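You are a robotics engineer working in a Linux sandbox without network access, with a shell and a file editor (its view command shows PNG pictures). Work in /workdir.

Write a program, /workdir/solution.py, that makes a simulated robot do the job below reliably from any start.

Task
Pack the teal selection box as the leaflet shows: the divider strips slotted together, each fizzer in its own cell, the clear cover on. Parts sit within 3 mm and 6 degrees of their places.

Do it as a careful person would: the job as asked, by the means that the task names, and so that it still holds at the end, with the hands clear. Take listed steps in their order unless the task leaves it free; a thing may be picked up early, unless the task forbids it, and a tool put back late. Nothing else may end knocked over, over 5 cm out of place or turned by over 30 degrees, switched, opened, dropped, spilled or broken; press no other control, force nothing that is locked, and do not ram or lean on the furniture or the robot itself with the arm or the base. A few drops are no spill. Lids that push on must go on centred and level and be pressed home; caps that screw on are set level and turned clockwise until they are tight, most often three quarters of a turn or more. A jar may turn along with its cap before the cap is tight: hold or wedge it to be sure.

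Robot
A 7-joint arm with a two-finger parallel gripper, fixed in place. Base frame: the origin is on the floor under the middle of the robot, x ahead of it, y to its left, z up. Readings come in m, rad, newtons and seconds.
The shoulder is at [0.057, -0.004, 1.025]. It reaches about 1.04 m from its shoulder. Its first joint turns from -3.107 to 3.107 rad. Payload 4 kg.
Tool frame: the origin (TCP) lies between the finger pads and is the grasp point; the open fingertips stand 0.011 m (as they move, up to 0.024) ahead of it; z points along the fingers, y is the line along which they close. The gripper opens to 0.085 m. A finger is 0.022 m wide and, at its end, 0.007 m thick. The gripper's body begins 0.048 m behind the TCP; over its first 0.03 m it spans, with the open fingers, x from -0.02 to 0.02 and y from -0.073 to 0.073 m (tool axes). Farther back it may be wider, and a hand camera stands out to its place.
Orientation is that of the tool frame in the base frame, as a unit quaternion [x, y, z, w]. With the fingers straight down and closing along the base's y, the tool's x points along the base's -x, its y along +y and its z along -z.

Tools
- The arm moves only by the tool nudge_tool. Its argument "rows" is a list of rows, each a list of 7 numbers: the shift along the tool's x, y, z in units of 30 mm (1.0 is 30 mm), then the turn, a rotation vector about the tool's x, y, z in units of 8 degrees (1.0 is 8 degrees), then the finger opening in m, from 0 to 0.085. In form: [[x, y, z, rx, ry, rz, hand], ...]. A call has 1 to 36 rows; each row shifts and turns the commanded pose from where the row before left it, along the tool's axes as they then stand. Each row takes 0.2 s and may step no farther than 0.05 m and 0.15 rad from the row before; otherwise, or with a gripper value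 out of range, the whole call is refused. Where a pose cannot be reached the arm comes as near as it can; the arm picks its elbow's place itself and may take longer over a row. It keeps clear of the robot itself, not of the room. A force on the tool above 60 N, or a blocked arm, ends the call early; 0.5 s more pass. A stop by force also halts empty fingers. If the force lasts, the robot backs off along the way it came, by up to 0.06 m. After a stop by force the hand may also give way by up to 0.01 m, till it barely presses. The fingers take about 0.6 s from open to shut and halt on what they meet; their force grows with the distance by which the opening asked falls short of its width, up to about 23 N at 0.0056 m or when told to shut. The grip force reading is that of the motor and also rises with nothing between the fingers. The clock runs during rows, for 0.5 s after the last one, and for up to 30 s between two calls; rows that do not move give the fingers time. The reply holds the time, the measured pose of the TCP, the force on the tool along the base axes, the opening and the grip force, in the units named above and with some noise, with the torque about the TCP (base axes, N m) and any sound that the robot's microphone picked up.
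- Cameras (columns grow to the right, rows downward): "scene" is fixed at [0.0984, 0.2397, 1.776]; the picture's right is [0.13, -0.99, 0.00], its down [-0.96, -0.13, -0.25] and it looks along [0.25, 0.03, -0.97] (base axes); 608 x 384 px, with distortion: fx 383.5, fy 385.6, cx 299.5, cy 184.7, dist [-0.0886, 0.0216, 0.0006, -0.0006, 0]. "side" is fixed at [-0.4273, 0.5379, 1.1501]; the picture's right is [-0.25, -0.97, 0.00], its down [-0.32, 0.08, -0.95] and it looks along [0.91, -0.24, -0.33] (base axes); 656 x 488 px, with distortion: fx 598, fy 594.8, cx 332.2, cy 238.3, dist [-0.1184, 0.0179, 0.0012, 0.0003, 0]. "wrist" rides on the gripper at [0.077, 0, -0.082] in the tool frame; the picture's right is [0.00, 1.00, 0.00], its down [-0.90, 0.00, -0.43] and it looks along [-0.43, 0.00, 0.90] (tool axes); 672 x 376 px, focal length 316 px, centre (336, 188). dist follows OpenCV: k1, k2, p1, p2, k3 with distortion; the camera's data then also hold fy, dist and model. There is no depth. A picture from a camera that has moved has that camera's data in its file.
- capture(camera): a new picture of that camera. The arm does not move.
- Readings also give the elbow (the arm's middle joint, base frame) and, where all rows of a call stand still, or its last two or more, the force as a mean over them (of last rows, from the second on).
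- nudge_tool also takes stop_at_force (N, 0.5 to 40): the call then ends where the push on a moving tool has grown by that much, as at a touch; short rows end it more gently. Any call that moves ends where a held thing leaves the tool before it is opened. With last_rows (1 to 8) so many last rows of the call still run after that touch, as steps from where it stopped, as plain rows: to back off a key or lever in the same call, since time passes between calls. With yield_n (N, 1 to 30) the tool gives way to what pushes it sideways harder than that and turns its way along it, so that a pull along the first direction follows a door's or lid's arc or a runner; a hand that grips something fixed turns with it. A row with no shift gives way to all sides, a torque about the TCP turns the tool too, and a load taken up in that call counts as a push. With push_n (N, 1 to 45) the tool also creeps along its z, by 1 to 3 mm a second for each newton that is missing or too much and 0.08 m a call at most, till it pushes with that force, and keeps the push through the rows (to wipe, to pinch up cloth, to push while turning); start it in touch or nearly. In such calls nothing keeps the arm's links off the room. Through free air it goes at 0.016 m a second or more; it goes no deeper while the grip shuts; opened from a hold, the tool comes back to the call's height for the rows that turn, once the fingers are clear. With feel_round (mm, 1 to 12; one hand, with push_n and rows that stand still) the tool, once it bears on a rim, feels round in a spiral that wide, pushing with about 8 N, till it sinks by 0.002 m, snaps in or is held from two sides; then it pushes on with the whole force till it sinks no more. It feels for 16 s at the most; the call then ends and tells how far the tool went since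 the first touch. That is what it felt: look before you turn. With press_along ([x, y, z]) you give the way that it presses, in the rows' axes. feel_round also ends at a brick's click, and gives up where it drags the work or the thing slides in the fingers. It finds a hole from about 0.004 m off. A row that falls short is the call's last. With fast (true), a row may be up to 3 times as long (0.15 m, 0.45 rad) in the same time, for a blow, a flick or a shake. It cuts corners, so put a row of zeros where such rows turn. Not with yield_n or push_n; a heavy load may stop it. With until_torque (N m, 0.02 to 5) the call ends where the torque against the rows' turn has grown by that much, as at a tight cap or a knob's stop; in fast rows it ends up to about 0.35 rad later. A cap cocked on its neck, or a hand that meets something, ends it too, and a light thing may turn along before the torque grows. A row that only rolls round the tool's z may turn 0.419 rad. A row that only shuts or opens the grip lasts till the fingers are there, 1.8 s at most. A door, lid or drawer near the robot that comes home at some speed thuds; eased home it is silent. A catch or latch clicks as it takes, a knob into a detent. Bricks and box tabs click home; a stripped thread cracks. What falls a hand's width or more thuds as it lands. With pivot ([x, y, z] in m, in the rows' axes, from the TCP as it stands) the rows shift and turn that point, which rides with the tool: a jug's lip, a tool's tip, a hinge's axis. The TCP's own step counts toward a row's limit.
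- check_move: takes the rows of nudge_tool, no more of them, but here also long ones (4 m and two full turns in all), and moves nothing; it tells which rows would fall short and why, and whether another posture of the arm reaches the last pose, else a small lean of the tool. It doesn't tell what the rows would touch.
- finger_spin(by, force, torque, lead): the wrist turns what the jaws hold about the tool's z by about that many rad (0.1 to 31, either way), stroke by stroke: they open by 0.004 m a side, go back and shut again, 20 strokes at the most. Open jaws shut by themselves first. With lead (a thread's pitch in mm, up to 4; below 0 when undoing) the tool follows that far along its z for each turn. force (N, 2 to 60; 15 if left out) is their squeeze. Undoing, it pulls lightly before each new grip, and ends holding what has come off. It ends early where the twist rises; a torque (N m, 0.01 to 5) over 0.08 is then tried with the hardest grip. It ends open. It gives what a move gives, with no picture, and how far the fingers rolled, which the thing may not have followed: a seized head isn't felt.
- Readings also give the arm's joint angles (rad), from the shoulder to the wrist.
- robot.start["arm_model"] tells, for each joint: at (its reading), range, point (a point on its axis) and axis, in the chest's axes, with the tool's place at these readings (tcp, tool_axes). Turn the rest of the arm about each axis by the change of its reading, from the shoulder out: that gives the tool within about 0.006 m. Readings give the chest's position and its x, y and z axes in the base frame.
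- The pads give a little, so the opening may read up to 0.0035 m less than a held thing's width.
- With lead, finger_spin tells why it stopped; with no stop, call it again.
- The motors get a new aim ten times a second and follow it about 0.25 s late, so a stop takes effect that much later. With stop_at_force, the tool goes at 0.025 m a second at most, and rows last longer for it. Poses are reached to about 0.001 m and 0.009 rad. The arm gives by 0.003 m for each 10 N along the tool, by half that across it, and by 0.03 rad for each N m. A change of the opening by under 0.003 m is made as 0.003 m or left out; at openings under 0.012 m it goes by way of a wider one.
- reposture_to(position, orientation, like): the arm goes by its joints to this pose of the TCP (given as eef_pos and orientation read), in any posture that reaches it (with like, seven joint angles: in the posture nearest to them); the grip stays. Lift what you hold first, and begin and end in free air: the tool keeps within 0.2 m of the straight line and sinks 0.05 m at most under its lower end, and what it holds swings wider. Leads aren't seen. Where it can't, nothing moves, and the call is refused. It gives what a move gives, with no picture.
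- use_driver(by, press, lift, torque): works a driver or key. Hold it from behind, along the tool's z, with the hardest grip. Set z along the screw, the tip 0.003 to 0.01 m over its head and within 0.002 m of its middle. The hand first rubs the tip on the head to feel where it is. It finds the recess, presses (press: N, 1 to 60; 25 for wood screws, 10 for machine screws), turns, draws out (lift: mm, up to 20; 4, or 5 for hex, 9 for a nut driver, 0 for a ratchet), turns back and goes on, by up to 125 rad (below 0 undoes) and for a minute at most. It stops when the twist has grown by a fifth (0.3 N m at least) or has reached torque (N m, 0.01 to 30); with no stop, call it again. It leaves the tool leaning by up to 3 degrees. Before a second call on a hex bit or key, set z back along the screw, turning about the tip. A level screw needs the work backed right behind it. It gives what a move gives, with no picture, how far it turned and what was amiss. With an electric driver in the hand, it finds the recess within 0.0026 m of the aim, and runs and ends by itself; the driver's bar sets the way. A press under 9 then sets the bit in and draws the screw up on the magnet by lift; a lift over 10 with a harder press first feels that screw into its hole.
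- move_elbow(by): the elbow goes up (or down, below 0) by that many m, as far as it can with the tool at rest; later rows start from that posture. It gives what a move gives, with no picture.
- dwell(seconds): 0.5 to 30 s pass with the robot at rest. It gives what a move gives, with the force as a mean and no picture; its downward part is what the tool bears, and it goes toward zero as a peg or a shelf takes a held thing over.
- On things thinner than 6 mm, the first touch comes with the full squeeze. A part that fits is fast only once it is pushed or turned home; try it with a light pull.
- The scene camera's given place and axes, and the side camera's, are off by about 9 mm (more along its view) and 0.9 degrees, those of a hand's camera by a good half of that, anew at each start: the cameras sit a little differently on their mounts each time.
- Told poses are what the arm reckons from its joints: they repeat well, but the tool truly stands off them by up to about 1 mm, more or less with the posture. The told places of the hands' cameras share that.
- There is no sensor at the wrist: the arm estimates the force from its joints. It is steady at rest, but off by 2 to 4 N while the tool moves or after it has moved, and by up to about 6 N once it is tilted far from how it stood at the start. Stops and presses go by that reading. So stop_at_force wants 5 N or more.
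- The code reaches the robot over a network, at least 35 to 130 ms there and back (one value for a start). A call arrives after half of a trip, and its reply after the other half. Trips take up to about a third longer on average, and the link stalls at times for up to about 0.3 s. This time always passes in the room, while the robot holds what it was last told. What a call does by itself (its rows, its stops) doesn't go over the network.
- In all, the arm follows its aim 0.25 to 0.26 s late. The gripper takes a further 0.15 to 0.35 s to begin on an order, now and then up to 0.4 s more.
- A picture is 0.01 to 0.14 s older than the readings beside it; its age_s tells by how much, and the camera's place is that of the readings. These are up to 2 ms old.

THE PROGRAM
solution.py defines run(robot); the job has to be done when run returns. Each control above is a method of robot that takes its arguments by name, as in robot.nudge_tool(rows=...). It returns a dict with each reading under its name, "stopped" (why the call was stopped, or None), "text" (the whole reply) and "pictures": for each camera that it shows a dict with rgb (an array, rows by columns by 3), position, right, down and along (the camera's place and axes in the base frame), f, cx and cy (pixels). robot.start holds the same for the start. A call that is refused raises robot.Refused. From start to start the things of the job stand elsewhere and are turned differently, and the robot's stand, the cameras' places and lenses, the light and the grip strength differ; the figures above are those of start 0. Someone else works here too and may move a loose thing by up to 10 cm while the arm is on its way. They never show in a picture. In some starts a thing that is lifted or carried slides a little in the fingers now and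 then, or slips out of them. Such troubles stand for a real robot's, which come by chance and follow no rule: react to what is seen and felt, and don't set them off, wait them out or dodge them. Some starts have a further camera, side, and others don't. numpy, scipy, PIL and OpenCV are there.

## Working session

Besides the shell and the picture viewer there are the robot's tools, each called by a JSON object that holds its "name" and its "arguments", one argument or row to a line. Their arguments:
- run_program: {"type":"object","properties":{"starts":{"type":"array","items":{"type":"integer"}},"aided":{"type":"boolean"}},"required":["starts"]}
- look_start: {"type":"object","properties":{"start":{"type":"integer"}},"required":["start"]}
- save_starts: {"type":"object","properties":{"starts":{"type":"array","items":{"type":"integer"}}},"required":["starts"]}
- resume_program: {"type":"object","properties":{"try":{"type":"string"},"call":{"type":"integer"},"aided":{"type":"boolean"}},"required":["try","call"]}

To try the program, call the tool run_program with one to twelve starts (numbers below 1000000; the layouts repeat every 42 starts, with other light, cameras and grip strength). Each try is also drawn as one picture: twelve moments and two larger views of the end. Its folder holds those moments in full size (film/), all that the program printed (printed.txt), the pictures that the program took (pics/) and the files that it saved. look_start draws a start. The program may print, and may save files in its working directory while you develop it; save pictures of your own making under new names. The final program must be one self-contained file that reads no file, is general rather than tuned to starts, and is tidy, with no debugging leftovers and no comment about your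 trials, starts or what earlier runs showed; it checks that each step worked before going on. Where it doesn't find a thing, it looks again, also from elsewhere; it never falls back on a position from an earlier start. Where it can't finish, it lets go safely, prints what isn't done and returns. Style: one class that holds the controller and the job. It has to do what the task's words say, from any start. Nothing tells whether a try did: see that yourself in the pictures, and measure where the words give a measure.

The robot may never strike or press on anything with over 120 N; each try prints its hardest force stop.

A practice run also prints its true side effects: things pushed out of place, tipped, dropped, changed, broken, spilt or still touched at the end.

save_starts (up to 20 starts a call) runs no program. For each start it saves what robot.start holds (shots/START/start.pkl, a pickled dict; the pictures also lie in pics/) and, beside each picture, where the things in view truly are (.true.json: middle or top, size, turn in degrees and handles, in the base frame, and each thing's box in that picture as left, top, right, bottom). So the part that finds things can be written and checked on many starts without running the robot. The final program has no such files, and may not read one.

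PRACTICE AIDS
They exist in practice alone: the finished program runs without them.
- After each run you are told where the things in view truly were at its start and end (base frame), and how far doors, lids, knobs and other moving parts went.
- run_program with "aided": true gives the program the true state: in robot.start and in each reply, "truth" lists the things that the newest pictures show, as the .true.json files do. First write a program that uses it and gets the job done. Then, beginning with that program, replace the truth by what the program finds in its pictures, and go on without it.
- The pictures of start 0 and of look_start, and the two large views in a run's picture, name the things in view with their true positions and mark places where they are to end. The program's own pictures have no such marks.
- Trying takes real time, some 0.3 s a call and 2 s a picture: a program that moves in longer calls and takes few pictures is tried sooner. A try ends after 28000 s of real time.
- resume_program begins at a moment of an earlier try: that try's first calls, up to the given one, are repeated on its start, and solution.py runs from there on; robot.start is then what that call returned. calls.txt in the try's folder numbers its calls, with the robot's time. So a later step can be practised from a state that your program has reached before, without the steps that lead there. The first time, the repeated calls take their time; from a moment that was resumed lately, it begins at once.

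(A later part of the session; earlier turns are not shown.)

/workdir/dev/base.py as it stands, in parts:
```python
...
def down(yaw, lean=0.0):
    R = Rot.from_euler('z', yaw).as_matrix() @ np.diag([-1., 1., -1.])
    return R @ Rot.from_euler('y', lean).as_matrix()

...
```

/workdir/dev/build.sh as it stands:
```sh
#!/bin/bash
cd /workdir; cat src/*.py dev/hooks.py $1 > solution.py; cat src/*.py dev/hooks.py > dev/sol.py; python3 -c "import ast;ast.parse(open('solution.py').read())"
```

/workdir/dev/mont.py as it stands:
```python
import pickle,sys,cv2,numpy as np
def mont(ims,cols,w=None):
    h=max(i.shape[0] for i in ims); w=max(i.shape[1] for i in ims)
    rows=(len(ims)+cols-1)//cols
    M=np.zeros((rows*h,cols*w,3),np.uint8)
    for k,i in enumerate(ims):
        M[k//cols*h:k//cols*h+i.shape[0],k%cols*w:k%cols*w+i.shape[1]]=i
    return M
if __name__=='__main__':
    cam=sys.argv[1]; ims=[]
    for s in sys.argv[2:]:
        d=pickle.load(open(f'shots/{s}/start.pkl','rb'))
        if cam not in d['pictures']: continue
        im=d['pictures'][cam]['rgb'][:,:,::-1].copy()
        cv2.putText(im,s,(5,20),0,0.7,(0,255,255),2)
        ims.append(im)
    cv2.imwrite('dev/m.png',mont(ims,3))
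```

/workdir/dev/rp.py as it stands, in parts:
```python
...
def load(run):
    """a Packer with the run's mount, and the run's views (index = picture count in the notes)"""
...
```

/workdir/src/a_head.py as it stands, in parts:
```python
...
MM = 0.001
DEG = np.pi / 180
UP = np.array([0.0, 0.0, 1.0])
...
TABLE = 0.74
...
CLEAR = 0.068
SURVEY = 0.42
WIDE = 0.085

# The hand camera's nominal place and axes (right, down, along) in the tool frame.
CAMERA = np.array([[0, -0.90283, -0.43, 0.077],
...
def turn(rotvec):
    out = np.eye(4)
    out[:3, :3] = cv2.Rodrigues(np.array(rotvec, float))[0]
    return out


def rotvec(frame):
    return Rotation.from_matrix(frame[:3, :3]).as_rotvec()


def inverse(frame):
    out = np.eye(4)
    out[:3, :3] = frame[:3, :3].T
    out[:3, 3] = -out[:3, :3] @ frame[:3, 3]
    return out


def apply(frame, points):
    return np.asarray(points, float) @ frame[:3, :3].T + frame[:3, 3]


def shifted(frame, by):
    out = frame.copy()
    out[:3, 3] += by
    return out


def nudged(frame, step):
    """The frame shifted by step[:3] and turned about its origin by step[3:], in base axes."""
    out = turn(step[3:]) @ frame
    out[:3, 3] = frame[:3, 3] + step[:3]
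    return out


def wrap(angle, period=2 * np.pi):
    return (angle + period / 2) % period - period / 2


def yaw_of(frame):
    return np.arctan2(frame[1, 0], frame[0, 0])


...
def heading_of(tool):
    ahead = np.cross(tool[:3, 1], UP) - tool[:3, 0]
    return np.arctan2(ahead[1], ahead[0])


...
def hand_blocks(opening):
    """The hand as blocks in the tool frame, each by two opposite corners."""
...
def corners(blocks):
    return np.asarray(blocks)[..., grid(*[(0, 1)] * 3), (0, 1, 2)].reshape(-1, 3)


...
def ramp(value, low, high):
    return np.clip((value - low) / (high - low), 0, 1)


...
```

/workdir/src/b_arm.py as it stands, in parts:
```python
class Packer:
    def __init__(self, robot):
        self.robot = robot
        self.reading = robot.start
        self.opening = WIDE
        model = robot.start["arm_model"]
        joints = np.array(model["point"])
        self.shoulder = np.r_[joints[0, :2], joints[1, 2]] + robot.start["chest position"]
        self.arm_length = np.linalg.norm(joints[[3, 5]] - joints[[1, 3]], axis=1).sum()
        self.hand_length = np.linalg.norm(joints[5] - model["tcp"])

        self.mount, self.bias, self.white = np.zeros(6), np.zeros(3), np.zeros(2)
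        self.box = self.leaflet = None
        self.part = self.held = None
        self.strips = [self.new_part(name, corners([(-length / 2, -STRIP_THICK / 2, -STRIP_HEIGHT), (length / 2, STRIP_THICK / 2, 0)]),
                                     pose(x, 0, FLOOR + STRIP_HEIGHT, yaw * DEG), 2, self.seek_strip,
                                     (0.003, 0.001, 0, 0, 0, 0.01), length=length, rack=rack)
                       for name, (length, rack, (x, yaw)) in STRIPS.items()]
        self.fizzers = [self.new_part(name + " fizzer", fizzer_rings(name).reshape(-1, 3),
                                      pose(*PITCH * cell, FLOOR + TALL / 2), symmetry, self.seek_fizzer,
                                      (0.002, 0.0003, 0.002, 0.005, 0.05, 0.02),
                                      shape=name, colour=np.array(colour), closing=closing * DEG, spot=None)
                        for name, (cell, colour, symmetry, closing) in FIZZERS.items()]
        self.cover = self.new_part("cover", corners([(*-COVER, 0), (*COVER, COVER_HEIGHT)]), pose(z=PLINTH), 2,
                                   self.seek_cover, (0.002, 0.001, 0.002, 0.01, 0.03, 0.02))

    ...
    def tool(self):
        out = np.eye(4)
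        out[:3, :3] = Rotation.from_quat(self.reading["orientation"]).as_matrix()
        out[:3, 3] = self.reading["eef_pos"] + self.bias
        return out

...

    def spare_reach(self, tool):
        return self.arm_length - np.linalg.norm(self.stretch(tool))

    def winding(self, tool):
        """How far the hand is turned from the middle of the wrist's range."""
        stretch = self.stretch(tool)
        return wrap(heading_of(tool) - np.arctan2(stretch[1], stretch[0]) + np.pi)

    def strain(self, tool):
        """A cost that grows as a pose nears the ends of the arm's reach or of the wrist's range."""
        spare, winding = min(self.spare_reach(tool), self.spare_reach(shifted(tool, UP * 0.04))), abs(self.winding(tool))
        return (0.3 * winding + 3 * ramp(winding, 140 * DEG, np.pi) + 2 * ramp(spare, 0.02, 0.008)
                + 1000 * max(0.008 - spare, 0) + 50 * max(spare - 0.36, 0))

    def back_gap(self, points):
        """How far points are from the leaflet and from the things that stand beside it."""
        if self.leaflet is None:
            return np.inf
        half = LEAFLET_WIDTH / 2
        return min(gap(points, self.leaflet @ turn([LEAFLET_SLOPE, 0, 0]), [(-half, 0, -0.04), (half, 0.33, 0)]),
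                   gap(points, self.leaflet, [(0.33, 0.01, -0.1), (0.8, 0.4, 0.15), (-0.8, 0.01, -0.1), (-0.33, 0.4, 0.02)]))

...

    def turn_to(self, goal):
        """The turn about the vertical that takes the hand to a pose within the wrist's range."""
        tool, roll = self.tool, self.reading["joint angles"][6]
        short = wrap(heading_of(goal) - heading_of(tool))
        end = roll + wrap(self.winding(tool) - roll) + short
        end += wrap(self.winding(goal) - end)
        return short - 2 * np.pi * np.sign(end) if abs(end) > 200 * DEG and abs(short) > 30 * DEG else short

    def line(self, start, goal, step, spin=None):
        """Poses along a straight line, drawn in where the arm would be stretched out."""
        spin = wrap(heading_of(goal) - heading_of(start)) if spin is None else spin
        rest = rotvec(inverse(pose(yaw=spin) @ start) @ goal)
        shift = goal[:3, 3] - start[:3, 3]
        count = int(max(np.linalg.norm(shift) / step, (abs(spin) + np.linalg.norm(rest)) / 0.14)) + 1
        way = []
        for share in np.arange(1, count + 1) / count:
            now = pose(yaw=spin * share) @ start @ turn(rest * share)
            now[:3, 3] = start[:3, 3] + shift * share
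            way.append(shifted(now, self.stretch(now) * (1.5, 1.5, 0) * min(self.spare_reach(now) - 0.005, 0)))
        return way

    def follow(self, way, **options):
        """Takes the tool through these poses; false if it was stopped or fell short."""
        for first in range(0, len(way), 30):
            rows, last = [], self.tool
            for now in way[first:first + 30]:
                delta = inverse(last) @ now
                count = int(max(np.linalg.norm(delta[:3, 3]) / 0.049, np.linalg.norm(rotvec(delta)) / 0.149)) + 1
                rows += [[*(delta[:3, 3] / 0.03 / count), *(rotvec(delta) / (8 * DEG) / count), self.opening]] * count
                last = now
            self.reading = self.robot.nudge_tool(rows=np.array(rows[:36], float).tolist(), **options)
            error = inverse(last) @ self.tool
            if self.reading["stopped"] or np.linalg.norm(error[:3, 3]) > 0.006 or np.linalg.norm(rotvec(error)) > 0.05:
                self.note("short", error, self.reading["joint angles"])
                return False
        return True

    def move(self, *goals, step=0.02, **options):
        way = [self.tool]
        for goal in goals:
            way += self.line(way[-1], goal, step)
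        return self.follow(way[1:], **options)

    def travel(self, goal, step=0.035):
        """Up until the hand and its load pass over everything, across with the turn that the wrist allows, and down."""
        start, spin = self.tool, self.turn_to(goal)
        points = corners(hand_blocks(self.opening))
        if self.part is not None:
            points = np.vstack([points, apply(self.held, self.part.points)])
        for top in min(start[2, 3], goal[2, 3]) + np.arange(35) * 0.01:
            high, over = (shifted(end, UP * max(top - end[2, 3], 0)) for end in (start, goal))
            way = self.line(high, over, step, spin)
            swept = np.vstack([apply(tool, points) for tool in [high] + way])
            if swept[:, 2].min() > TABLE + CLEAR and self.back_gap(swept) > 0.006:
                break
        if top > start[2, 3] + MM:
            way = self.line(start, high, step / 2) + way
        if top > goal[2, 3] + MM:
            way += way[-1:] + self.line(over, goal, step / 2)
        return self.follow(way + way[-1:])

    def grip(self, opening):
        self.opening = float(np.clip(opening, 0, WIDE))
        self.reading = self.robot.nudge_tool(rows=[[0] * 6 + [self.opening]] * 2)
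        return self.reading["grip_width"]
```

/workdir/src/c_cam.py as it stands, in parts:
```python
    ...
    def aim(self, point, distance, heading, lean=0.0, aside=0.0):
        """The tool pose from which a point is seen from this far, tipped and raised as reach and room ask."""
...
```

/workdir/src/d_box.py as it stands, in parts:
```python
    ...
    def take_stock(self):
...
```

```bash
cd /workdir && cat runs/012_start25/notes.txt | cut -c1-230 | sed -n 1,400p | awk 'NR<=40 || NR>=150' | head -220; ls runs/012_start25
```

```text
17/9 calibration [-6.36 -2.56 5.28] [-0.34 0.50 -0.24] [0.99 0.95 1.00 0.89 0.98 1.00 1.00] 0.24 <534.4 450.0 740.0 | 0.00 0.00 132.68>
19/10 label 0.89 0.00
21/11 rack 0.85 <672.8 218.2 769.5 | 0.00 0.00 -44.86>
23/12 strip long strip <673.5 217.9 769.5 | -0.00 -0.00 -44.94> 0.98 <0.7 0.3 -0.0 | 0.00 -0.00 -0.08> | true-est [-0.50 0.10 -0.50] yaw -0.1 tilt 0/0.0
25/13 strip long strip <673.6 217.7 769.5 | -0.00 -0.00 -44.94> 0.93 <0.2 -0.1 -0.0 | 0.00 0.00 -0.00> | true-est [-0.60 0.30 -0.50] yaw -0.1 tilt 0/0.0
27/13 at grasp <1.1 -0.3 -0.4 | 0.36 -0.03 -0.02>
28/13 gripped long strip <673.8 218.0 769.5 | -0.00 -0.00 -44.94> 0.0023 0.0030 33.20 <-34.1 0.0 12.2 | 179.64 0.03 -0.04> | true-est [-0.80 0.00 -0.50] yaw -0.1 tilt 0/0.0
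31/14 held long strip <533.3 450.3 835.6 | 0.09 0.11 132.94> 1.00 <0.9 0.0 -0.0 | 0.00 0.00 0.11> | true-est [-0.20 0.70 0.40] yaw 0.1 tilt 0/0.1
31/14 box 1.00 [1.00 1.00] <0.1 -0.1 0.0 | 0.00 -0.00 0.01>
33/15 held long strip <533.8 450.5 795.6 | 0.10 0.11 132.93> 1.00 <0.1 -0.0 -0.0 | 0.00 0.00 0.03> | true-est [-0.80 0.50 0.40] yaw 0.1 tilt 0/0.0
33/15 box 1.00 [1.00 1.00] <0.2 0.1 -0.0 | -0.00 -0.00 0.02>
37/15 eased 0.0008 <0.1 0.1 0.0 | -0.11 0.04 -0.03> [-0.90 -0.80 3.70] [-0.0800 -0.27 0.0500]
41/16 box 1.00 [0.10 1.00] <-0.2 -0.4 -0.0 | -0.00 0.00 0.02>
45/18 box 1.00 [0.0500 1.00] <-0.5 -0.7 -0.0 | 0.00 0.00 -0.05>
47/19 check 0.99
47/19 misplacement long strip <534.3 449.8 766.4 | -0.00 -0.01 -47.33> <0.1 -0.5 0.4 | 0.00 -0.01 -0.02> | true-est [-0.30 0.20 -0.40] yaw 0.3 tilt 0/0.0
49/20 strip middle strip <614.6 244.3 769.5 | 0.00 0.00 -44.91> 0.96 <1.3 0.5 0.0 | 0.00 0.00 -0.05> | true-est [-0.60 0.70 -0.50] yaw -0.1 tilt 0/0.0
51/21 strip middle strip <614.7 244.1 769.5 | 0.00 0.00 -44.88> 0.96 <0.2 -0.2 0.0 | 0.00 0.00 0.02> | true-est [-0.70 0.90 -0.50] yaw -0.1 tilt 0/0.0
53/21 at grasp <0.0 0.4 -0.6 | -0.15 -0.06 -0.11>
54/21 gripped middle strip <614.5 243.9 769.5 | 0.00 0.00 -44.88> 0.0023 0.0030 33.50 <18.1 0.0 12.6 | -179.93 -0.17 0.73> | true-est [-0.50 1.10 -0.50] yaw -0.1 tilt 0/0.0
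57/22 held middle strip <534.0 451.1 835.9 | 0.05 -0.21 42.86> 0.99 <-0.0 0.0 0.0 | 0.00 -0.00 0.28> | true-est [-1.00 0.80 0.10] yaw 0.1 tilt 0/0.2
57/22 box 0.99 [1.00 0.99] <-0.0 -0.6 -0.0 | 0.00 0.00 -0.02>
59/23 held middle strip <534.2 449.6 796.4 | -0.01 -0.01 42.90> 0.91 <-0.2 -0.1 0.0 | 0.00 -0.00 0.12> | true-est [-1.20 0.40 -0.40] yaw 0.1 tilt 0/0.0
59/23 box 1.00 [1.00 1.00] <0.2 -0.1 -0.0 | 0.00 -0.00 0.00>
63/23 eased 0.0008 <-0.3 -0.8 0.3 | 0.02 -0.04 -0.18> [-1.30 -1.40 3.40] [0.22 -0.32 -0.0900]
67/24 box 0.99 [1.00 0.99] <-0.2 -0.1 0.0 | -0.00 -0.00 -0.01>
69/25 box 0.98 [1.00 0.97] <0.1 0.3 -0.0 | 0.00 -0.00 -0.01>
69/25 check 0.95
69/25 misplacement middle strip <533.8 450.3 766.4 | 0.01 -0.02 42.67> <0.0 0.8 0.4 | -0.00 -0.02 0.03> | true-est [-0.80 0.70 -0.40] yaw 0.3 tilt 0/0.0
71/26 strip left strip <700.8 157.9 769.5 | 0.00 0.00 -44.82> 0.97 <1.5 0.1 0.0 | 0.00 0.00 0.04> | true-est [-0.80 1.10 0.50] yaw -0.2 tilt 0/0.0
73/27 strip left strip <701.0 158.0 769.5 | 0.00 0.00 -44.79> 0.89 <0.0 0.2 0.0 | 0.00 0.00 0.04> | true-est [-1.00 1.00 0.50] yaw -0.2 tilt 0/0.0
75/27 at grasp <-0.3 -0.0 0.9 | 0.24 0.27 -0.12>
76/27 gripped left strip <701.2 158.1 769.5 | 0.00 0.00 -44.79> 0.0023 0.0030 33.90 <18.2 0.0 11.3 | 179.81 0.19 0.26> | true-est [-1.20 0.90 0.50] yaw -0.2 tilt 0/0.0
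79/28 held left strip <499.4 487.7 835.6 | -0.14 -0.00 42.88> 1.00 <-0.3 0.0 -0.0 | -0.00 -0.00 0.36> | true-est [-0.40 0.30 0.40] yaw 0.1 tilt 0/0.1
79/28 box 0.99 [1.00 0.99] <-0.0 -0.5 0.0 | -0.00 -0.00 0.01>
81/29 held left strip <499.6 487.3 796.2 | 0.20 0.23 42.83> 0.99 <0.0 -0.0 0.0 | -0.00 0.00 0.03> | true-est [-0.60 0.70 -0.20] yaw 0.2 tilt 0/0.3
81/29 box 1.00 [1.00 1.00] <0.1 0.0 -0.0 | 0.00 0.00 0.03>
85/29 eased 0.0008 <0.9 -1.1 -0.3 | -0.15 0.34 -0.04> [-0.80 -1.30 3.30] [0.0400 -0.14 -0.10]
89/30 box 0.99 [1.00 0.98] <-0.8 0.8 0.0 | -0.00 0.00 -0.23>
91/31 box 0.98 [1.00 0.97] <-0.0 0.1 0.0 | 0.00 0.00 0.01>
253/83 grasp 3.83 <460.6 493.5 792.4 | 131.70 120.75 -0.39> <0.0 0.0 32.6 | 166.30 68.88 -0.00> [0.0299 0.0429]
255/84 before grasp clover fizzer <461.1 492.5 759.8 | -1.34 -0.28 39.92> 0.91 <-0.2 -0.3 -0.0 | 0.00 0.00 -0.11> | true-est [-1.10 0.50 0.20] yaw 0.1 tilt 0/1.3
257/84 at grasp <-0.5 -0.0 0.0 | 0.11 -0.03 -0.14>
258/84 gripped clover fizzer <461.8 492.5 759.8 | -1.34 -0.28 39.92> 0.0274 0.0299 39.40 <-0.3 0.0 35.1 | -166.13 -69.04 -0.17> | true-est [-1.80 0.50 0.20] yaw 0.1 tilt 0/1.3
261/85 held clover fizzer <461.6 489.1 824.4 | -3.98 1.86 44.70> 0.83 <-1.0 -0.8 0.5 | -2.73 3.13 2.34> | true-est [-0.60 0.90 0.60] yaw -2.6 tilt 6/4.3
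261/85 box 1.00 [1.00 1.00] <0.0 0.2 0.0 | 0.00 -0.00 0.10>
263/86 held clover fizzer <461.4 490.9 793.7 | -1.74 1.09 43.88> 0.85 <0.2 0.3 0.4 | -1.08 1.53 1.11> | true-est [-0.40 0.10 0.30] yaw -2.9 tilt 8/2.0
263/86 box 0.98 [0.97 0.99] <-0.1 -0.1 0.0 | 0.00 -0.00 -0.03>
265/86 placed <0.6 -0.6 -2.6 | -0.10 0.12 0.10> <0.6 -0.6 -2.6 | -0.10 0.12 0.10>
269/87 box 1.00 [1.00 1.00] <0.1 -0.1 -0.0 | -0.00 0.00 -0.11>
269/87 check 1.00
269/87 misplacement clover fizzer <461.3 491.7 760.0 | 0.00 -0.00 -51.80> <-1.1 0.6 0.0 | -0.00 -0.00 -4.19> | true-est [-0.30 0.30 0.00] yaw -0.2 tilt 0/0.0
275/90 fits [[1 0.88 0.90] [2 0.88 0.90] [179 0.88 0.80] [19 0.52 0.48] [161 0.47 0.39] [174 0.46 0.38] [8 0.41 0.37]]
275/90 fizzer clover fizzer <461.2 491.6 759.9 | -1.30 0.20 38.12> 0.88 | true-est [-0.20 0.40 0.10] yaw -0.1 tilt 0/1.3
275/90 misplacement clover fizzer <461.2 491.6 759.9 | -1.30 0.20 38.12> <0.5 1.1 -0.1 | -1.12 0.65 -4.26> | true-est [-0.20 0.40 0.10] yaw -0.1 tilt 0/1.3
275/90 grasp 3.36 <461.1 492.3 792.6 | 133.86 118.69 -1.05> <0.0 -0.0 32.6 | 166.30 68.88 0.00> [0.0299 0.0429]
277/91 before grasp clover fizzer <461.1 491.5 759.9 | -1.30 0.20 37.97> 0.92 <-0.1 -0.0 -0.0 | 0.00 0.00 -0.16> | true-est [-0.10 0.50 0.10] yaw 0.0 tilt 0/1.3
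279/91 at grasp <-0.1 -0.5 0.1 | -0.11 -0.12 -0.06>
280/91 gripped clover fizzer <461.3 491.5 759.9 | -1.30 0.20 37.97> 0.0277 0.0299 38.60 <-0.1 -0.0 34.1 | -165.96 -68.84 -0.18> | true-est [-0.30 0.50 0.10] yaw 0.0 tilt 0/1.3
283/92 held clover fizzer <461.2 490.2 824.2 | -3.22 1.84 44.39> 0.79 <-0.6 -0.3 -1.1 | -2.26 2.68 2.20> | true-est [-0.20 0.80 0.80] yaw -2.3 tilt 6/3.6
283/92 box 1.00 [1.00 1.00] <-0.2 -0.3 0.0 | 0.00 -0.00 0.12>
285/93 held clover fizzer <461.2 490.3 793.9 | -1.59 0.82 43.76> 0.81 <0.3 0.4 0.6 | -1.02 1.47 1.05> | true-est [-1.20 0.70 0.10] yaw -3.8 tilt 7/1.7
285/93 box 1.00 [1.00 0.99] <0.0 0.4 0.0 | 0.00 -0.00 -0.01>
287/93 STOP stopped in row 5: the force on the tool changed by as much as was asked; the commanded pose now lies on the row's line, as far along as the tool got
287/93 short <1.0 0.2 -2.2 | 0.04 0.22 -0.12> [1.29 1.11 1.00 1.22 -1.00 1.21 1.18]
287/93 placed <1.0 0.2 -2.2 | 0.04 0.22 -0.12> <1.0 0.2 -2.2 | 0.04 0.22 -0.12>
292/94 box 1.00 [1.00 1.00] <-0.1 0.2 -0.0 | -0.00 -0.00 -0.06>
292/94 check 1.00
292/94 misplacement clover fizzer <461.4 492.7 760.0 | 0.00 -0.00 -49.83> <-1.6 1.1 0.0 | -0.00 0.00 -2.26> | true-est [-0.40 0.30 0.00] yaw -0.2 tilt 0/0.0
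298/97 fits [[2 0.90 0.92] [2 0.90 0.92] [2 0.90 0.92] [2 0.90 0.92] [2 0.90 0.92] [2 0.90 0.92] [2 0.89 0.91]]
298/97 fizzer flower fizzer <357.1 513.3 763.3 | -1.90 -0.50 8.30> 0.90 | true-est [-1.10 0.70 -0.30] yaw -0.3 tilt 0/2.0
298/97 misplacement flower fizzer <357.1 513.3 763.3 | -1.90 -0.50 8.30> <-123.2 89.6 3.3 | -1.94 -0.29 -4.13> | true-est [-1.10 0.70 -0.30] yaw -0.3 tilt 0/2.0
298/97 grasp 0.14 <356.8 514.2 791.1 | 168.18 58.41 -0.02> <0.0 0.0 27.9 | 173.87 46.59 -0.00> [0.0328 0.0458]
300/98 before grasp flower fizzer <356.8 513.5 763.3 | -1.90 -0.50 8.60> 0.90 <-0.3 0.2 0.0 | 0.00 -0.01 0.30> | true-est [-0.80 0.50 -0.30] yaw -0.6 tilt 0/2.0
302/98 at grasp <-0.6 -0.1 0.4 | 0.01 0.01 0.17>
303/98 gripped flower fizzer <356.8 513.5 763.3 | -1.90 -0.50 8.60> 0.0327 0.0328 39.20 <0.6 0.0 27.9 | 173.92 46.32 0.01> | true-est [-0.80 0.50 -0.30] yaw -0.6 tilt 0/2.0
306/99 held flower fizzer <496.0 452.8 823.9 | -1.56 1.98 13.19> 0.87 <-1.0 -0.3 -0.9 | -1.19 2.32 0.44> | true-est [0.00 1.20 1.10] yaw -1.2 tilt 2/2.5
306/99 box 1.00 [1.00 1.00] <0.0 -0.4 0.0 | 0.00 -0.00 0.05>
308/100 held flower fizzer <497.2 451.8 793.5 | -0.89 1.49 12.43> 0.95 <0.3 0.3 0.7 | -0.73 1.52 0.07> | true-est [-0.20 1.20 0.50] yaw -1.4 tilt 4/1.7
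308/100 box 0.99 [1.00 0.99] <-0.1 0.2 -0.0 | 0.00 0.00 0.02>
310/100 placed <-0.0 -0.3 -4.2 | 0.08 0.20 0.10> <-0.4 -0.3 0.5 | 0.08 0.20 0.10>
314/101 box 1.00 [1.00 1.00] <-0.0 0.2 0.0 | -0.00 -0.00 -0.02>
314/101 check 1.00
314/101 misplacement flower fizzer <497.1 453.2 760.0 | 0.00 -0.00 -50.69> <-0.3 0.9 0.0 | 0.00 -0.00 -3.17> | true-est [-0.10 -0.20 0.00] yaw -0.3 tilt 0/0.0
318/103 leads [[0.88 [0.32 0.47 0.76]] [0.79 [0.28 0.77 0.76]] [0.50 [0.25 0.56 0.76]]]
324/106 fits [[18 0.27 0.23] [84 0.27 0.21] [91 0.27 0.21] [165 0.27 0.19] [97 0.25 0.19] [93 0.24 0.18] [170 0.25 0.17]]
324/106 fizzer square fizzer <333.6 432.6 720.3 | -15.11 9.70 44.46> 0.27 | true-est [-57.60 339.40 34.70] yaw -8.5 tilt 90/17.5
330/109 fits [[93 0.88 0.86] [4 0.76 0.77] [4 0.76 0.77] [4 0.76 0.77] [4 0.76 0.77] [4 0.76 0.77] [88 0.72 0.72]]
330/109 fizzer square fizzer <276.2 771.1 755.4 | -98.21 45.40 88.17> 0.88 | true-est [-0.20 0.90 -0.40] yaw 31.6 tilt 90/93.4
330/109 misplacement square fizzer <276.2 771.1 755.4 | -98.21 45.40 88.17> <52.7 435.9 -4.6 | -68.86 71.43 58.28> | true-est [-0.20 0.90 -0.40] yaw 31.6 tilt 90/93.4
330/109 grasp 15.73 <282.6 762.0 774.8 | -70.38 -135.06 -18.86> <0.0 0.0 22.4 | 83.12 3.94 154.21> [0.0323 0.0453]
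334/111 before grasp square fizzer <276.1 771.8 755.4 | -98.18 45.44 88.13> 0.74 <-0.0 -0.3 0.6 | 0.05 0.00 0.00> | true-est [-0.10 0.20 -0.40] yaw 31.7 tilt 90/93.4
336/111 at grasp <0.5 0.5 -0.7 | -0.28 0.24 -0.13>
337/111 gripped square fizzer <276.5 772.1 755.4 | -98.18 45.44 88.13> 0.0308 0.0323 39.00 <-0.7 0.0 23.2 | 82.91 3.65 154.60> | true-est [-0.50 -0.10 -0.40] yaw 31.7 tilt 90/93.4
338/111 set down 8.76 <449.0 353.9 774.7 | 159.66 -0.00 83.11> <467.7 353.9 760.8 | -3.10 68.54 -4.47> 68.59
348/114 fits [[91 0.81 0.81] [0 0.71 0.72] [0 0.70 0.72] [0 0.70 0.72] [5 0.69 0.71] [6 0.67 0.69] [12 0.64 0.66]]
348/114 fizzer square fizzer <473.8 354.0 755.5 | -4.23 91.35 -2.95> 0.81 | true-est [0.20 0.00 -0.50] yaw 17.7 tilt 90/91.4
348/114 misplacement square fizzer <473.8 354.0 755.5 | -4.23 91.35 -2.95> <83.3 5.2 -4.5 | -104.54 35.16 98.92> | true-est [0.20 0.00 -0.50] yaw 17.7 tilt 90/91.4
348/114 grasp 7.10 <480.5 354.1 773.8 | 177.13 1.17 -31.23> <0.0 0.0 19.4 | 143.92 5.71 103.47> [0.0320 0.0450]
352/116 before grasp square fizzer <473.0 353.9 755.5 | -4.27 91.34 -2.91> 0.81 <0.0 -0.1 -0.8 | -0.05 -0.00 -0.00> | true-est [1.00 0.10 -0.50] yaw 17.6 tilt 90/91.4
354/116 at grasp <0.4 0.2 0.3 | -0.02 0.08 -0.24>
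355/116 gripped square fizzer <473.0 353.6 755.5 | -4.27 91.34 -2.91> 0.0308 0.0320 38.60 <-0.4 0.0 19.1 | 143.95 6.00 103.67> | true-est [1.00 0.40 -0.50] yaw 17.6 tilt 90/91.4
356/116 set down 2.74 <395.7 434.6 771.2 | -94.15 -94.15 -49.01> <395.7 449.9 759.9 | -13.15 12.48 84.72> 16.51
366/118 short <1.4 -1.2 -0.5 | 3.53 0.20 22.28> [0.52 1.51 -1.85 1.18 -1.53 -2.00 3.06]
367/119 fits [[21 0.27 0.23] [161 0.31 0.23] [22 0.26 0.22] [8 0.25 0.21] [168 0.28 0.21] [24 0.24 0.20] [30 0.24 0.19]]
367/119 fizzer square fizzer <376.0 459.1 714.3 | -9.82 -19.85 66.41> 0.27 | true-est [19.00 -11.10 41.70] yaw 17.1 tilt 0/20.9
369/120 leads [[0.87 [0.40 0.44 0.76]] [0.86 [0.32 0.47 0.76]] [0.50 [0.25 0.56 0.76]]]
374/122 short <1.7 -0.9 0.4 | 3.07 0.20 21.83> [0.52 1.51 -1.86 1.19 -1.52 -2.00 3.06]
375/123 fits [[23 0.21 0.16] [24 0.20 0.16] [17 0.20 0.16] [20 0.19 0.15] [18 0.18 0.14] [22 0.18 0.14] [12 0.18 0.14]]
375/123 fizzer square fizzer <386.5 449.9 706.3 | 0.95 -23.41 45.17> 0.21 | true-est [16.50 -58.90 49.70] yaw 38.6 tilt 0/22.8
380/125 short <0.4 -0.8 -0.2 | 1.20 0.25 6.77> [0.52 1.54 -1.90 1.44 -1.57 -2.05 3.06]
381/126 fits [[98 0.18 0.12] [162 0.19 0.11] [93 0.15 0.0938] [26 0.13 0.0840] [16 0.12 0.0767] [19 0.11 0.0738] [78 0.12 0.0619]]
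381/126 fizzer square fizzer <332.3 396.4 601.4 | -108.87 -39.99 -91.56> 0.18 | true-est [70.70 -5.40 154.60] yaw -17.5 tilt 0/97.9
383/127 leads [[0.43 [0.35 0.44 0.76]] [0.42 [0.46 0.33 0.76]] [0.38 [0.61 0.37 0.76]]]
388/129 short <0.8 -1.0 0.0 | 2.99 0.01 18.90> [0.39 1.55 -1.90 1.36 -1.54 -2.05 3.06]
389/130 fits [[0 0.87 0.89] [89 0.53 0.53] [20 0.55 0.51] [92 0.50 0.50] [175 0.49 0.41] [94 0.46 0.40] [176 0.48 0.40]]
389/130 fizzer square fizzer <403.4 390.2 755.2 | -0.08 0.69 175.72> 0.87 | true-est [-0.40 0.80 0.80] yaw 0.3 tilt 0/0.5
389/130 misplacement square fizzer <403.4 390.2 755.2 | -0.08 0.69 175.72> <69.1 110.8 -4.8 | 0.40 0.24 43.25> | true-est [-0.40 0.80 0.80] yaw 0.3 tilt 0/0.5
389/130 grasp 0.20 <403.4 390.4 783.2 | 131.68 122.20 -0.44> <0.0 0.0 28.0 | 127.28 -127.28 0.00> [0.0309 0.0439]
391/131 before grasp square fizzer <403.4 389.9 755.2 | -0.08 0.69 175.45> 0.97 <0.0 0.3 -0.0 | 0.00 -0.00 -0.28> | true-est [-0.40 1.10 0.80] yaw 0.6 tilt 0/0.5
393/131 at grasp <-0.1 0.3 0.2 | 0.21 -0.04 -0.09>
394/131 gripped square fizzer <403.5 389.8 755.2 | -0.08 0.69 175.45> 0.0308 0.0309 38.20 <0.0 0.0 28.2 | 127.25 -127.04 0.37> | true-est [-0.50 1.20 0.80] yaw 0.6 tilt 0/0.5
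397/132 held square fizzer <531.9 414.5 826.2 | 2.58 6.59 132.49> 0.89 <0.2 -0.5 -0.1 | 5.76 0.01 0.36> | true-est [-0.90 0.50 0.80] yaw -0.6 tilt 1/5.6
397/132 box 1.00 [1.00 1.00] <0.6 -0.3 -0.0 | 0.00 -0.00 -0.00>
399/133 held square fizzer <531.8 413.2 792.7 | 0.96 2.28 132.46> 1.00 <-0.1 -0.2 0.2 | 1.86 -0.04 -0.20> | true-est [-0.80 -0.20 0.30] yaw -0.5 tilt 6/2.0
399/133 box 0.96 [0.90 0.99] <-0.4 -0.3 -0.0 | 0.00 -0.00 -0.01>
401/133 placed <0.8 0.4 -5.2 | -0.13 -0.10 -0.02> <-0.0 0.5 0.6 | -0.13 -0.10 -0.02>
405/134 box 1.00 [1.00 1.00] <0.4 0.0 -0.0 | 0.00 -0.00 0.02>
405/134 check 1.00
405/134 misplacement square fizzer <532.5 413.5 760.0 | 0.00 -0.00 -49.01> <0.4 0.7 0.0 | 0.00 -0.00 -1.50> | true-est [-0.50 0.50 0.00] yaw 0.0 tilt 0/0.0
411/137 fits [[17 0.22 0.18] [20 0.19 0.14] [20 0.19 0.14] [19 0.17 0.13] [74 0.17 0.11] [78 0.16 0.11] [161 0.18 0.10]]
411/137 fizzer hexagon fizzer <179.8 201.3 669.6 | 3.91 16.32 11.27> 0.22 | true-est [75.20 400.70 93.40] yaw 9.9 tilt 0/16.8
413/138 leads [[1.00 [0.25 0.60 0.76]] [0.73 [0.26 0.39 0.76]] [0.71 [0.19 0.46 0.76]]]
418/140 short <1.7 -1.2 0.1 | 3.56 -0.27 21.37> [1.00 1.46 -1.76 0.70 -1.52 -1.93 3.06]
419/141 fits [[3 0.89 0.90] [2 0.88 0.90] [3 0.89 0.89] [3 0.89 0.89] [3 0.89 0.89] [3 0.89 0.89] [1 0.87 0.89]]
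419/141 fizzer hexagon fizzer <254.9 602.0 762.9 | 2.73 1.45 21.55> 0.89 | true-est [0.10 -0.00 0.10] yaw 0.4 tilt 0/3.1
419/141 misplacement hexagon fizzer <254.9 602.0 762.9 | 2.73 1.45 21.55> <-255.5 289.2 2.9 | 2.86 1.14 9.07> | true-est [0.10 -0.00 0.10] yaw 0.4 tilt 0/3.1
419/141 grasp 0.13 <255.8 600.9 790.6 | -159.39 -76.98 1.07> <0.0 -0.0 27.7 | -173.87 -46.59 0.00> [0.0338 0.0468]
421/142 before grasp hexagon fizzer <255.0 602.3 762.9 | 2.73 1.44 21.18> 0.76 <0.2 0.2 -0.0 | 0.01 -0.02 -0.38> | true-est [-0.00 -0.30 0.10] yaw 0.8 tilt 0/3.1
423/142 at grasp <-0.2 0.4 1.0 | -0.11 0.20 0.10>
424/142 gripped hexagon fizzer <255.2 602.2 762.9 | 2.73 1.44 21.18> 0.0338 0.0338 38.90 <-0.1 0.0 27.7 | 173.87 46.44 0.55> | true-est [-0.20 -0.20 0.10] yaw 0.8 tilt 0/3.1
427/143 held hexagon fizzer <567.1 374.5 824.0 | -3.16 3.84 12.54> 0.94 <-0.1 -0.6 -0.5 | -2.45 3.88 0.04> | true-est [-0.10 0.50 1.00] yaw 0.6 tilt 3/5.0
427/143 box 1.00 [1.00 1.00] <-0.7 -0.1 -0.0 | 0.00 -0.00 -0.03>
429/144 held hexagon fizzer <566.2 375.0 792.9 | -0.62 0.93 12.67> 0.95 <0.3 0.1 0.3 | -0.75 0.97 0.03> | true-est [-0.20 1.00 0.10] yaw 0.3 tilt 5/1.1
429/144 box 1.00 [1.00 1.00] <0.5 -0.3 -0.0 | 0.00 -0.00 -0.06>
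431/144 placed <1.1 -0.0 -4.6 | -0.05 -0.15 0.21> <0.5 0.0 0.7 | -0.05 -0.15 0.21>
435/145 box 1.00 [1.00 1.00] <-0.4 0.4 0.0 | 0.00 0.00 0.06>
435/145 check 1.00
435/145 misplacement hexagon fizzer <566.5 375.9 760.0 | 0.00 -0.00 -48.36> <-0.4 0.4 0.0 | 0.00 0.00 -0.81> | true-est [-0.50 1.10 0.00] yaw 0.4 tilt 0/0.0
436/145 short <-7.9 -21.7 14.7 | -0.01 0.13 0.20> [-0.0750 1.32 -1.95 0.90 -1.52 -1.72 3.06]
437/146 cover spot 0.94 <730.0 275.2 747.5 | 0.00 0.00 135.00>
442/148 short <10.5 3.0 1.3 | -3.94 -4.88 86.83> [0.17 1.35 -1.75 0.57 -1.50 -1.74 3.06]
443/149 cover cover <730.5 274.6 747.0 | -0.09 -0.05 135.47> 0.86 | true-est [-0.50 0.40 0.50] yaw -0.5 tilt 0/0.1
445/150 before grasp cover <730.3 274.6 747.0 | -0.09 -0.05 135.47> 0.94 <0.2 0.1 0.0 | 0.00 -0.00 -0.00> | true-est [-0.30 0.40 0.50] yaw -0.5 tilt 0/0.1
447/150 at grasp <-0.3 -0.2 0.2 | 0.12 0.17 -0.30>
448/150 gripped cover <730.7 275.0 747.0 | -0.09 -0.05 135.47> 0.0160 0.0180 39.00 <-9.8 -0.0 64.1 | -0.51 165.20 -0.08> | true-est [-0.60 0.00 0.50] yaw -0.5 tilt 0/0.1
450/150 short <-71.1 28.3 -18.3 | -14.12 0.21 53.55> [0.15 1.33 -1.93 0.98 -1.55 -1.74 3.06]
451/150 short <-74.1 10.0 -111.3 | -18.07 0.22 68.42> [0.15 1.33 -1.93 0.98 -1.55 -1.74 3.06]
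452/150 short <-74.1 10.0 -111.4 | -18.07 0.22 68.42> [0.15 1.33 -1.93 0.98 -1.55 -1.74 3.06]
453/150 STOP stopped in row 29: the force on the tool changed by as much as was asked; the commanded pose now lies on the row's line, as far along as the tool got
453/150 short <2.2 -0.3 -12.6 | 0.05 -0.09 0.11> [0.0820 1.54 -1.84 1.18 -1.45 -1.57 2.98]
calls.txt
film
film.png
log.pkl
notes.txt
pics
printed.txt
solution.py
```

View /workdir/start0/pics/000_scene.png

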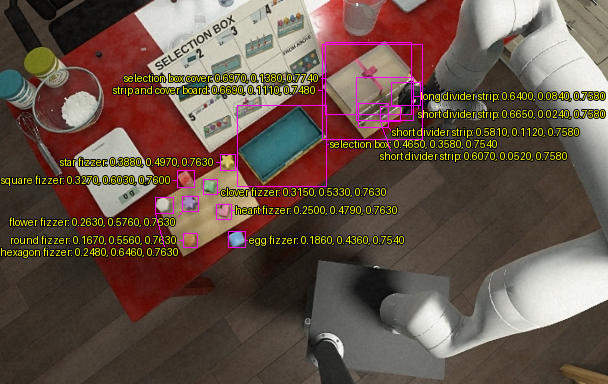

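```bash
cd /workdir/dev && cat > t9.py <<'E'
from rp import *
def wrist(p,tool):
    stretch=p.stretch(tool); length=np.linalg.norm(stretch)
    side=np.cross(UP,stretch); side/=np.linalg.norm(side)
    beta=np.arccos(np.clip((length**2+fore**2-upper**2)/(2*length*fore),-1,1))
    forearm=apply(turn(side*beta),stretch/length)
    axis=np.cross(forearm,tool[:3,2])
    return np.arctan2(axis@side,forearm@tool[:3,2]),np.arccos(forearm@tool[:3,2]),np.arctan2(axis@tool[:3,0],-axis@tool[:3,1])
for run in ('012_start0','012_start25'):
    L=pickle.load(open('/workdir/runs/%s/log.pkl'%run,'rb')); p=Packer(NS(start=L['start']))
    J=np.array(L['start']['arm_model']['point']); upper,fore=np.linalg.norm(J[[3,5]]-J[[1,3]],axis=1); print(upper,fore,L['start']['arm_model']['range'])
    for i,(n,k,o) in enumerate(L['log']):
        if n=='nudge_tool' and i%22==0:
            p.reading=o; t=p.tool; s=p.stretch(t); side=np.cross(UP,s); side/=np.linalg.norm(side); up=np.cross(s,side)/np.linalg.norm(s)
            e=np.array(o['elbow'])-p.shoulder
            print(i,'sw %.0f'%(np.arctan2(e@side,e@up)/DEG),np.round(np.array(wrist(p,t))/DEG),np.round(np.array(o['joint angles'])/DEG), 'len %.2f'%np.linalg.norm(s))
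E
python3 t9.py
```

```text
0.4208688750668075 0.3144083014171222 [[-3.05433, 3.05433], [-2.19911, 2.19911], [-3.05433, 3.05433], [0.03491, 2.53073], [-3.05433, 3.05433], [-2.04204, 2.04204], [-3.05433, 3.05433]]
132 sw -53 [51. 51. 88.] [ 22.  65. -60.  78.  57.  69.  51.] len 0.57
176 sw -31 [72. 72.  5.] [ 36.  61. -34.  61.  30.  77. -12.] len 0.63
198 sw -15 [ 62.  62. -67.] [ 37.  49. -17.  73.   6.  62. -77.] len 0.59
0.42079455794960086 0.3144585664280749 [[-3.05433, 3.05433], [-2.19911, 2.19911], [-3.05433, 3.05433], [0.03491, 2.53073], [-3.05433, 3.05433], [-2.04204, 2.04204], [-3.05433, 3.05433]]
132 sw 54 [ 73.  73. -98.] [ 66.  73.  59.  42. -55.  84. -79.] len 0.69
154 sw 32 [73. 73. 83.] [ 61.  68.  37.  42. -35.  77.  96.] len 0.69
176 sw 50 [66. 66. 15.] [ 63.  70.  56.  50. -54.  77.  37.] len 0.67
198 sw 49 [55. 55. -1.] [ 63.  67.  56.  60. -55.  69.  28.] len 0.64
220 sw 52 [50. 50.  7.] [ 60.  67.  60.  65. -63.  67.  38.] len 0.63
242 sw 54 [52. 52. 40.] [ 75.  66.  63.  71. -64.  73.  73.] len 0.61
264 sw 52 [52. 52. 37.] [ 75.  65.  61.  71. -61.  71.  69.] len 0.61
286 sw 49 [53. 53. 37.] [ 74.  64.  57.  70. -57.  69.  68.] len 0.61
308 sw 56 [55. 55. -5.] [ 73.  66.  65.  69. -60.  74.  30.] len 0.61
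330 sw 36 [48. 48. -9.] [ 91.  36.  63.  90. -41.  59.  26.] len 0.53
352 sw 34 [ 78.  78. -29.] [ 50.  64.  40.  60. -43.  87. -11.] len 0.64
```

```bash
cd /workdir && cp -r src src_old2 && python3 - <<'E'
import re
s=open('src/b_arm.py').read()
s=s.replace("""        self.arm_length = np.linalg.norm(joints[[3, 5]] - joints[[1, 3]], axis=1).sum()
""","""        self.links = np.linalg.norm(joints[[3, 5]] - joints[[1, 3]], axis=1)
""")
s=s.replace("""        self.box = self.leaflet = None
""","""        self.aimed = self.tool
        self.box = self.leaflet = None
""")
a=s.index("    def spare_reach"); b=s.index("    def back_gap")
s=s[:a]+'''    def spare_reach(self, tool):
        return self.links.sum() - np.linalg.norm(self.stretch(tool))

    def wrist(self, tool):
        """How far the wrist is bent down, and how far it is rolled, at a pose with the elbow up."""
        (upper, fore), stretch = self.links, self.stretch(tool)
        length, side = np.linalg.norm(stretch), np.cross(UP, stretch) / np.hypot(*stretch[:2])
        droop = np.arccos(np.clip((length ** 2 + fore ** 2 - upper ** 2) / (2 * length * fore), -1, 1))
        forearm = apply(turn(side * droop), stretch / length)
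        axis = np.cross(forearm, tool[:3, 2])
        return np.arctan2(axis @ side, forearm @ tool[:3, 2]), np.arctan2(axis @ tool[:3, 0], -axis @ tool[:3, 1])

    def strain(self, tool):
        """A cost that grows as a pose nears the ends of the arm's reach or of the wrist's range."""
        spare = min(self.spare_reach(tool), self.spare_reach(shifted(tool, UP * 0.04)))
        bend, roll = np.abs(self.wrist(tool)[0] - 68 * DEG), abs(self.wrist(tool)[1])
        return (0.3 * roll + 4 * ramp(roll, 140 * DEG, 170 * DEG) + 2 * ramp(spare, 0.02, 0.008) + 3 * ramp(bend, 35 * DEG, 46 * DEG)
                + HOPELESS * (ramp(spare, 0.008, 0.002) + ramp(bend, 46 * DEG, 56 * DEG) + ramp(spare, 0.4, 0.5)))

'''+s[b:]
a=s.index("    def turn_to"); b=s.index("    def line")
s=s[:a]+'''    def turn_to(self, goal):
        """The turn about the vertical that takes the hand to a pose within the wrist's range."""
        tool, roll = self.tool, self.reading["joint angles"][6]
        short = wrap(heading_of(goal) - heading_of(tool))
        end = roll + wrap(self.wrist(tool)[1] - roll) + short
        end += wrap(self.wrist(goal)[1] - end)
        return short - 2 * np.pi * np.sign(end) if abs(end) > 185 * DEG else short

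    def raise_elbow(self):
        stretch = self.stretch(self.tool)
        side = np.cross(UP, stretch) / np.hypot(*stretch[:2])
        elbow = self.reading["elbow"] - self.shoulder
        self.note("swivel", np.arctan2(elbow @ side, elbow @ np.cross(stretch, side) / np.linalg.norm(stretch)) / DEG, np.array(self.reading["joint angles"]) / DEG)
        if abs(elbow @ side) > 0.35 * elbow @ np.cross(stretch, side) / np.linalg.norm(stretch):
            self.reading = self.robot.move_elbow(by=0.4)
            elbow = self.reading["elbow"] - self.shoulder
            self.note("raised", np.arctan2(elbow @ side, elbow @ np.cross(stretch, side) / np.linalg.norm(stretch)) / DEG, np.array(self.reading["joint angles"]) / DEG, inverse(self.aimed) @ self.tool, self.reading["text"][:200])

'''+s[b:]
a=s.index("    def follow"); b=s.index("    def move(")
s=s[:a]+'''    def follow(self, way, **options):
        """Takes the tool through these poses; false if it was stopped or fell short."""
        for first in range(0, len(way), 30):
            rows = []
            for now in way[first:first + 30]:
                delta, self.aimed = inverse(self.aimed) @ now, now
                count = int(max(np.linalg.norm(delta[:3, 3]) / 0.049, np.linalg.norm(rotvec(delta)) / 0.149)) + 1
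                rows += [[*(delta[:3, 3] / 0.03 / count), *(rotvec(delta) / (8 * DEG) / count), self.opening]] * count
            self.reading = self.robot.nudge_tool(rows=np.array(rows[:36], float).tolist(), **options)
            error = np.r_[self.tool[:3, 3] - self.aimed[:3, 3], rotvec(self.tool @ inverse(self.aimed))]
            if self.reading["stopped"] or np.linalg.norm(error[:3]) > 0.006 or np.linalg.norm(error[3:]) > 0.05:
                self.note("short", inverse(self.aimed) @ self.tool, self.reading["joint angles"])
                self.aimed = self.tool
                return False
        if not options:
            self.aimed = nudged(self.aimed, 0.4 * error)
        return True

'''+s[b:]
s=s.replace("""        way = [self.tool]
        for goal in goals:""","""        way = [self.aimed]
        for goal in goals:""")
a=s.index("    def travel"); b=s.index("    def grip")
s=s[:a]+'''    def travel(self, goal, step=0.035):
        """Up until the hand and its load pass over everything, across with the turn that the wrist allows, and down."""
        start, spin = self.aimed, self.turn_to(goal)
        points = corners(hand_blocks(self.opening))
        if self.part is not None:
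            points = np.vstack([points, apply(self.held, self.part.points)])
        for top in min(start[2, 3], goal[2, 3]) + np.arange(35) * 0.01:
            high, over = (shifted(end, UP * max(top - end[2, 3], 0)) for end in (start, goal))
            across = self.line(high, over, step, spin)
            swept = np.vstack([apply(tool, points) for tool in [high] + across])
            if swept[:, 2].min() > TABLE + CLEAR and self.back_gap(swept) > 0.006:
                break
        legs = [list(leg) for leg in np.array_split(across, int(abs(spin) / (100 * DEG)) + 1)]
        if top > start[2, 3] + MM:
            legs[0] = self.line(start, high, step / 2) + legs[0]
        if top > goal[2, 3] + MM:
            legs[-1] += across[-1:] + self.line(over, goal, step / 2)
        legs[-1] += legs[-1][-1:]
        for leg in legs:
            self.raise_elbow()
            if not self.follow(leg):
                return False
        return True

'''+s[b:]
open('src/b_arm.py','w').write(s)
s=open('src/a_head.py').read()
s=s.replace("WIDE = 0.085\n","WIDE = 0.085\nHOPELESS = 100\n")
open('src/a_head.py','w').write(s)
E
cat > dev/x_arm.py <<'E'

def _main(p):
    p.take_stock()
    for across in (-0.27,0.3,-0.35):
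        pt=p.box[:3,3]+across*p.leaflet[:3,0]-0.04*p.leaflet[:3,1]+UP*0.03
        for spin,lean,d in ((0,0.35,0.19),(-70,-.15,.17),(70,-.15,.17),(150,0.3,.19),(-150,0.3,.19)):
            g=p.aim(pt,d,yaw_of(p.leaflet)+(spin-90)*DEG,lean)
            ok=p.travel(g)
            p.note("at",ok,spin,np.array(p.wrist(g))/DEG,inverse(g)@p.tool,p.strain(g))
E
dev/build.sh dev/x_arm.py
```

```text
(no output)
```

{"name": "run_program", "arguments": {
  "starts": [25,1]
}}

```text
start 25: the program ran to its end; ended at 121 s after 59 calls; force stops 0; side effects: none; picture: runs/013_start25/film.png
truly, at the start (base frame, m): selection box middle [0.534, 0.451, 0.754], turned -47.0 degrees; long divider strip middle [0.673, 0.218, 0.758], turned -45.0 degrees; selection box cover middle [0.729, 0.274, 0.774], turned -45.0 degrees; short divider strip middle [0.614, 0.245, 0.758], turned -45.0 degrees; short divider strip middle [0.7, 0.159, 0.758], turned -45.0 degrees; short divider strip middle [0.641, 0.186, 0.758], turned -45.0 degrees; heart fizzer middle [0.35, 0.452, 0.758], turned -7.0 degrees; star fizzer middle [0.395, 0.556, 0.763], turned -46.0 degrees; egg fizzer middle [0.306, 0.55, 0.763], turned -47.0 degrees; round fizzer middle [0.346, 0.677, 0.763], turned 43.0 degrees; clover fizzer middle [0.383, 0.616, 0.763], turned -52.0 degrees; flower fizzer middle [0.356, 0.514, 0.763], turned -52.0 degrees; square fizzer middle [0.276, 0.772, 0.755], turned 35.0 degrees; hexagon fizzer middle [0.255, 0.602, 0.763], turned -158.0 degrees; strip and cover board middle [0.701, 0.246, 0.748], turned -45.0 degrees; leaflet middle [0.666, 0.581, 0.873], turned -45.0 degrees
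truly, at the end (base frame, m): selection box middle [0.534, 0.451, 0.754], turned -47.0 degrees; long divider strip middle [0.673, 0.218, 0.758], turned -45.0 degrees; selection box cover middle [0.729, 0.274, 0.774], turned -45.0 degrees; short divider strip middle [0.614, 0.245, 0.758], turned -45.0 degrees; short divider strip middle [0.7, 0.159, 0.758], turned -45.0 degrees; short divider strip middle [0.641, 0.186, 0.758], turned -45.0 degrees; heart fizzer middle [0.35, 0.452, 0.758], turned -7.0 degrees; star fizzer middle [0.395, 0.556, 0.763], turned -46.0 degrees; egg fizzer middle [0.306, 0.55, 0.763], turned -47.0 degrees; round fizzer middle [0.346, 0.677, 0.763], turned 43.0 degrees; clover fizzer middle [0.383, 0.616, 0.763], turned -52.0 degrees; flower fizzer middle [0.356, 0.514, 0.763], turned -52.0 degrees; square fizzer middle [0.276, 0.772, 0.755], turned 35.0 degrees; hexagon fizzer middle [0.255, 0.602, 0.763], turned -158.0 degrees; fizzer board middle [0.331, 0.614, 0.744], turned -52.0 degrees; kitchen scale tare button middle [0.337, 0.818, 0.759], slid to -0.0 (shut 0.0, open 0.002)
truly, parts that move: kitchen scale tare button slides from 0 (shut) to 2 (open) mm: -0 at the start, -0 to -0 on the way, -0 at the end
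real 116 s, cpu 3 s, 10 pictures

start 1: the program ran to its end; ended at 113 s after 55 calls; force stops 0; side effects: none; picture: runs/013_start1/film.png
truly, at the start (base frame, m): selection box middle [0.499, 0.41, 0.754], turned -50.0 degrees; long divider strip middle [0.629, 0.169, 0.758], turned -48.0 degrees; selection box cover middle [0.688, 0.222, 0.774], turned -48.0 degrees; short divider strip middle [0.571, 0.199, 0.758], turned -48.0 degrees; short divider strip middle [0.653, 0.108, 0.758], turned -48.0 degrees; short divider strip middle [0.595, 0.138, 0.758], turned -48.0 degrees; heart fizzer middle [0.216, 0.699, 0.759], turned 155.0 degrees; star fizzer middle [0.393, 0.538, 0.763], turned -168.0 degrees; egg fizzer middle [0.172, 0.615, 0.763], turned 144.0 degrees; round fizzer middle [0.265, 0.604, 0.763], turned -47.0 degrees; clover fizzer middle [0.334, 0.584, 0.763], turned -92.0 degrees; flower fizzer middle [0.251, 0.507, 0.763], turned 64.0 degrees; square fizzer middle [0.325, 0.693, 0.756], turned 121.0 degrees; hexagon fizzer middle [0.207, 0.546, 0.763], turned 23.0 degrees; fizzer board middle [0.277, 0.567, 0.744], turned -47.0 degrees; leaflet middle [0.618, 0.557, 0.873], turned -45.0 degrees
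truly, at the end (base frame, m): selection box middle [0.499, 0.41, 0.754], turned -50.0 degrees; long divider strip middle [0.629, 0.169, 0.758], turned -48.0 degrees; selection box cover middle [0.688, 0.222, 0.774], turned -48.0 degrees; short divider strip middle [0.571, 0.199, 0.758], turned -48.0 degrees; short divider strip middle [0.653, 0.108, 0.758], turned -48.0 degrees; short divider strip middle [0.595, 0.138, 0.758], turned -48.0 degrees; heart fizzer middle [0.216, 0.699, 0.759], turned 155.0 degrees; star fizzer middle [0.393, 0.538, 0.763], turned -168.0 degrees; egg fizzer middle [0.172, 0.615, 0.763], turned 144.0 degrees; round fizzer middle [0.265, 0.604, 0.763], turned -47.0 degrees; clover fizzer middle [0.334, 0.584, 0.763], turned -92.0 degrees; flower fizzer middle [0.251, 0.507, 0.763], turned 64.0 degrees; square fizzer middle [0.325, 0.693, 0.756], turned 121.0 degrees; hexagon fizzer middle [0.207, 0.546, 0.763], turned 23.0 degrees; fizzer board middle [0.277, 0.567, 0.744], turned -47.0 degrees; kitchen scale tare button middle [0.302, 0.783, 0.759], slid to -0.0 (shut 0.0, open 0.002)
truly, parts that move: mould lid turns from 0 (shut) to 172 (open) degrees: -0 at the start, -0 to -0 on the way, -0 at the end; kitchen scale tare button slides from 0 (shut) to 2 (open) mm: -0 at the start, -0 to -0 on the way, -0 at the end
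real 110 s, cpu 3 s, 10 pictures
```

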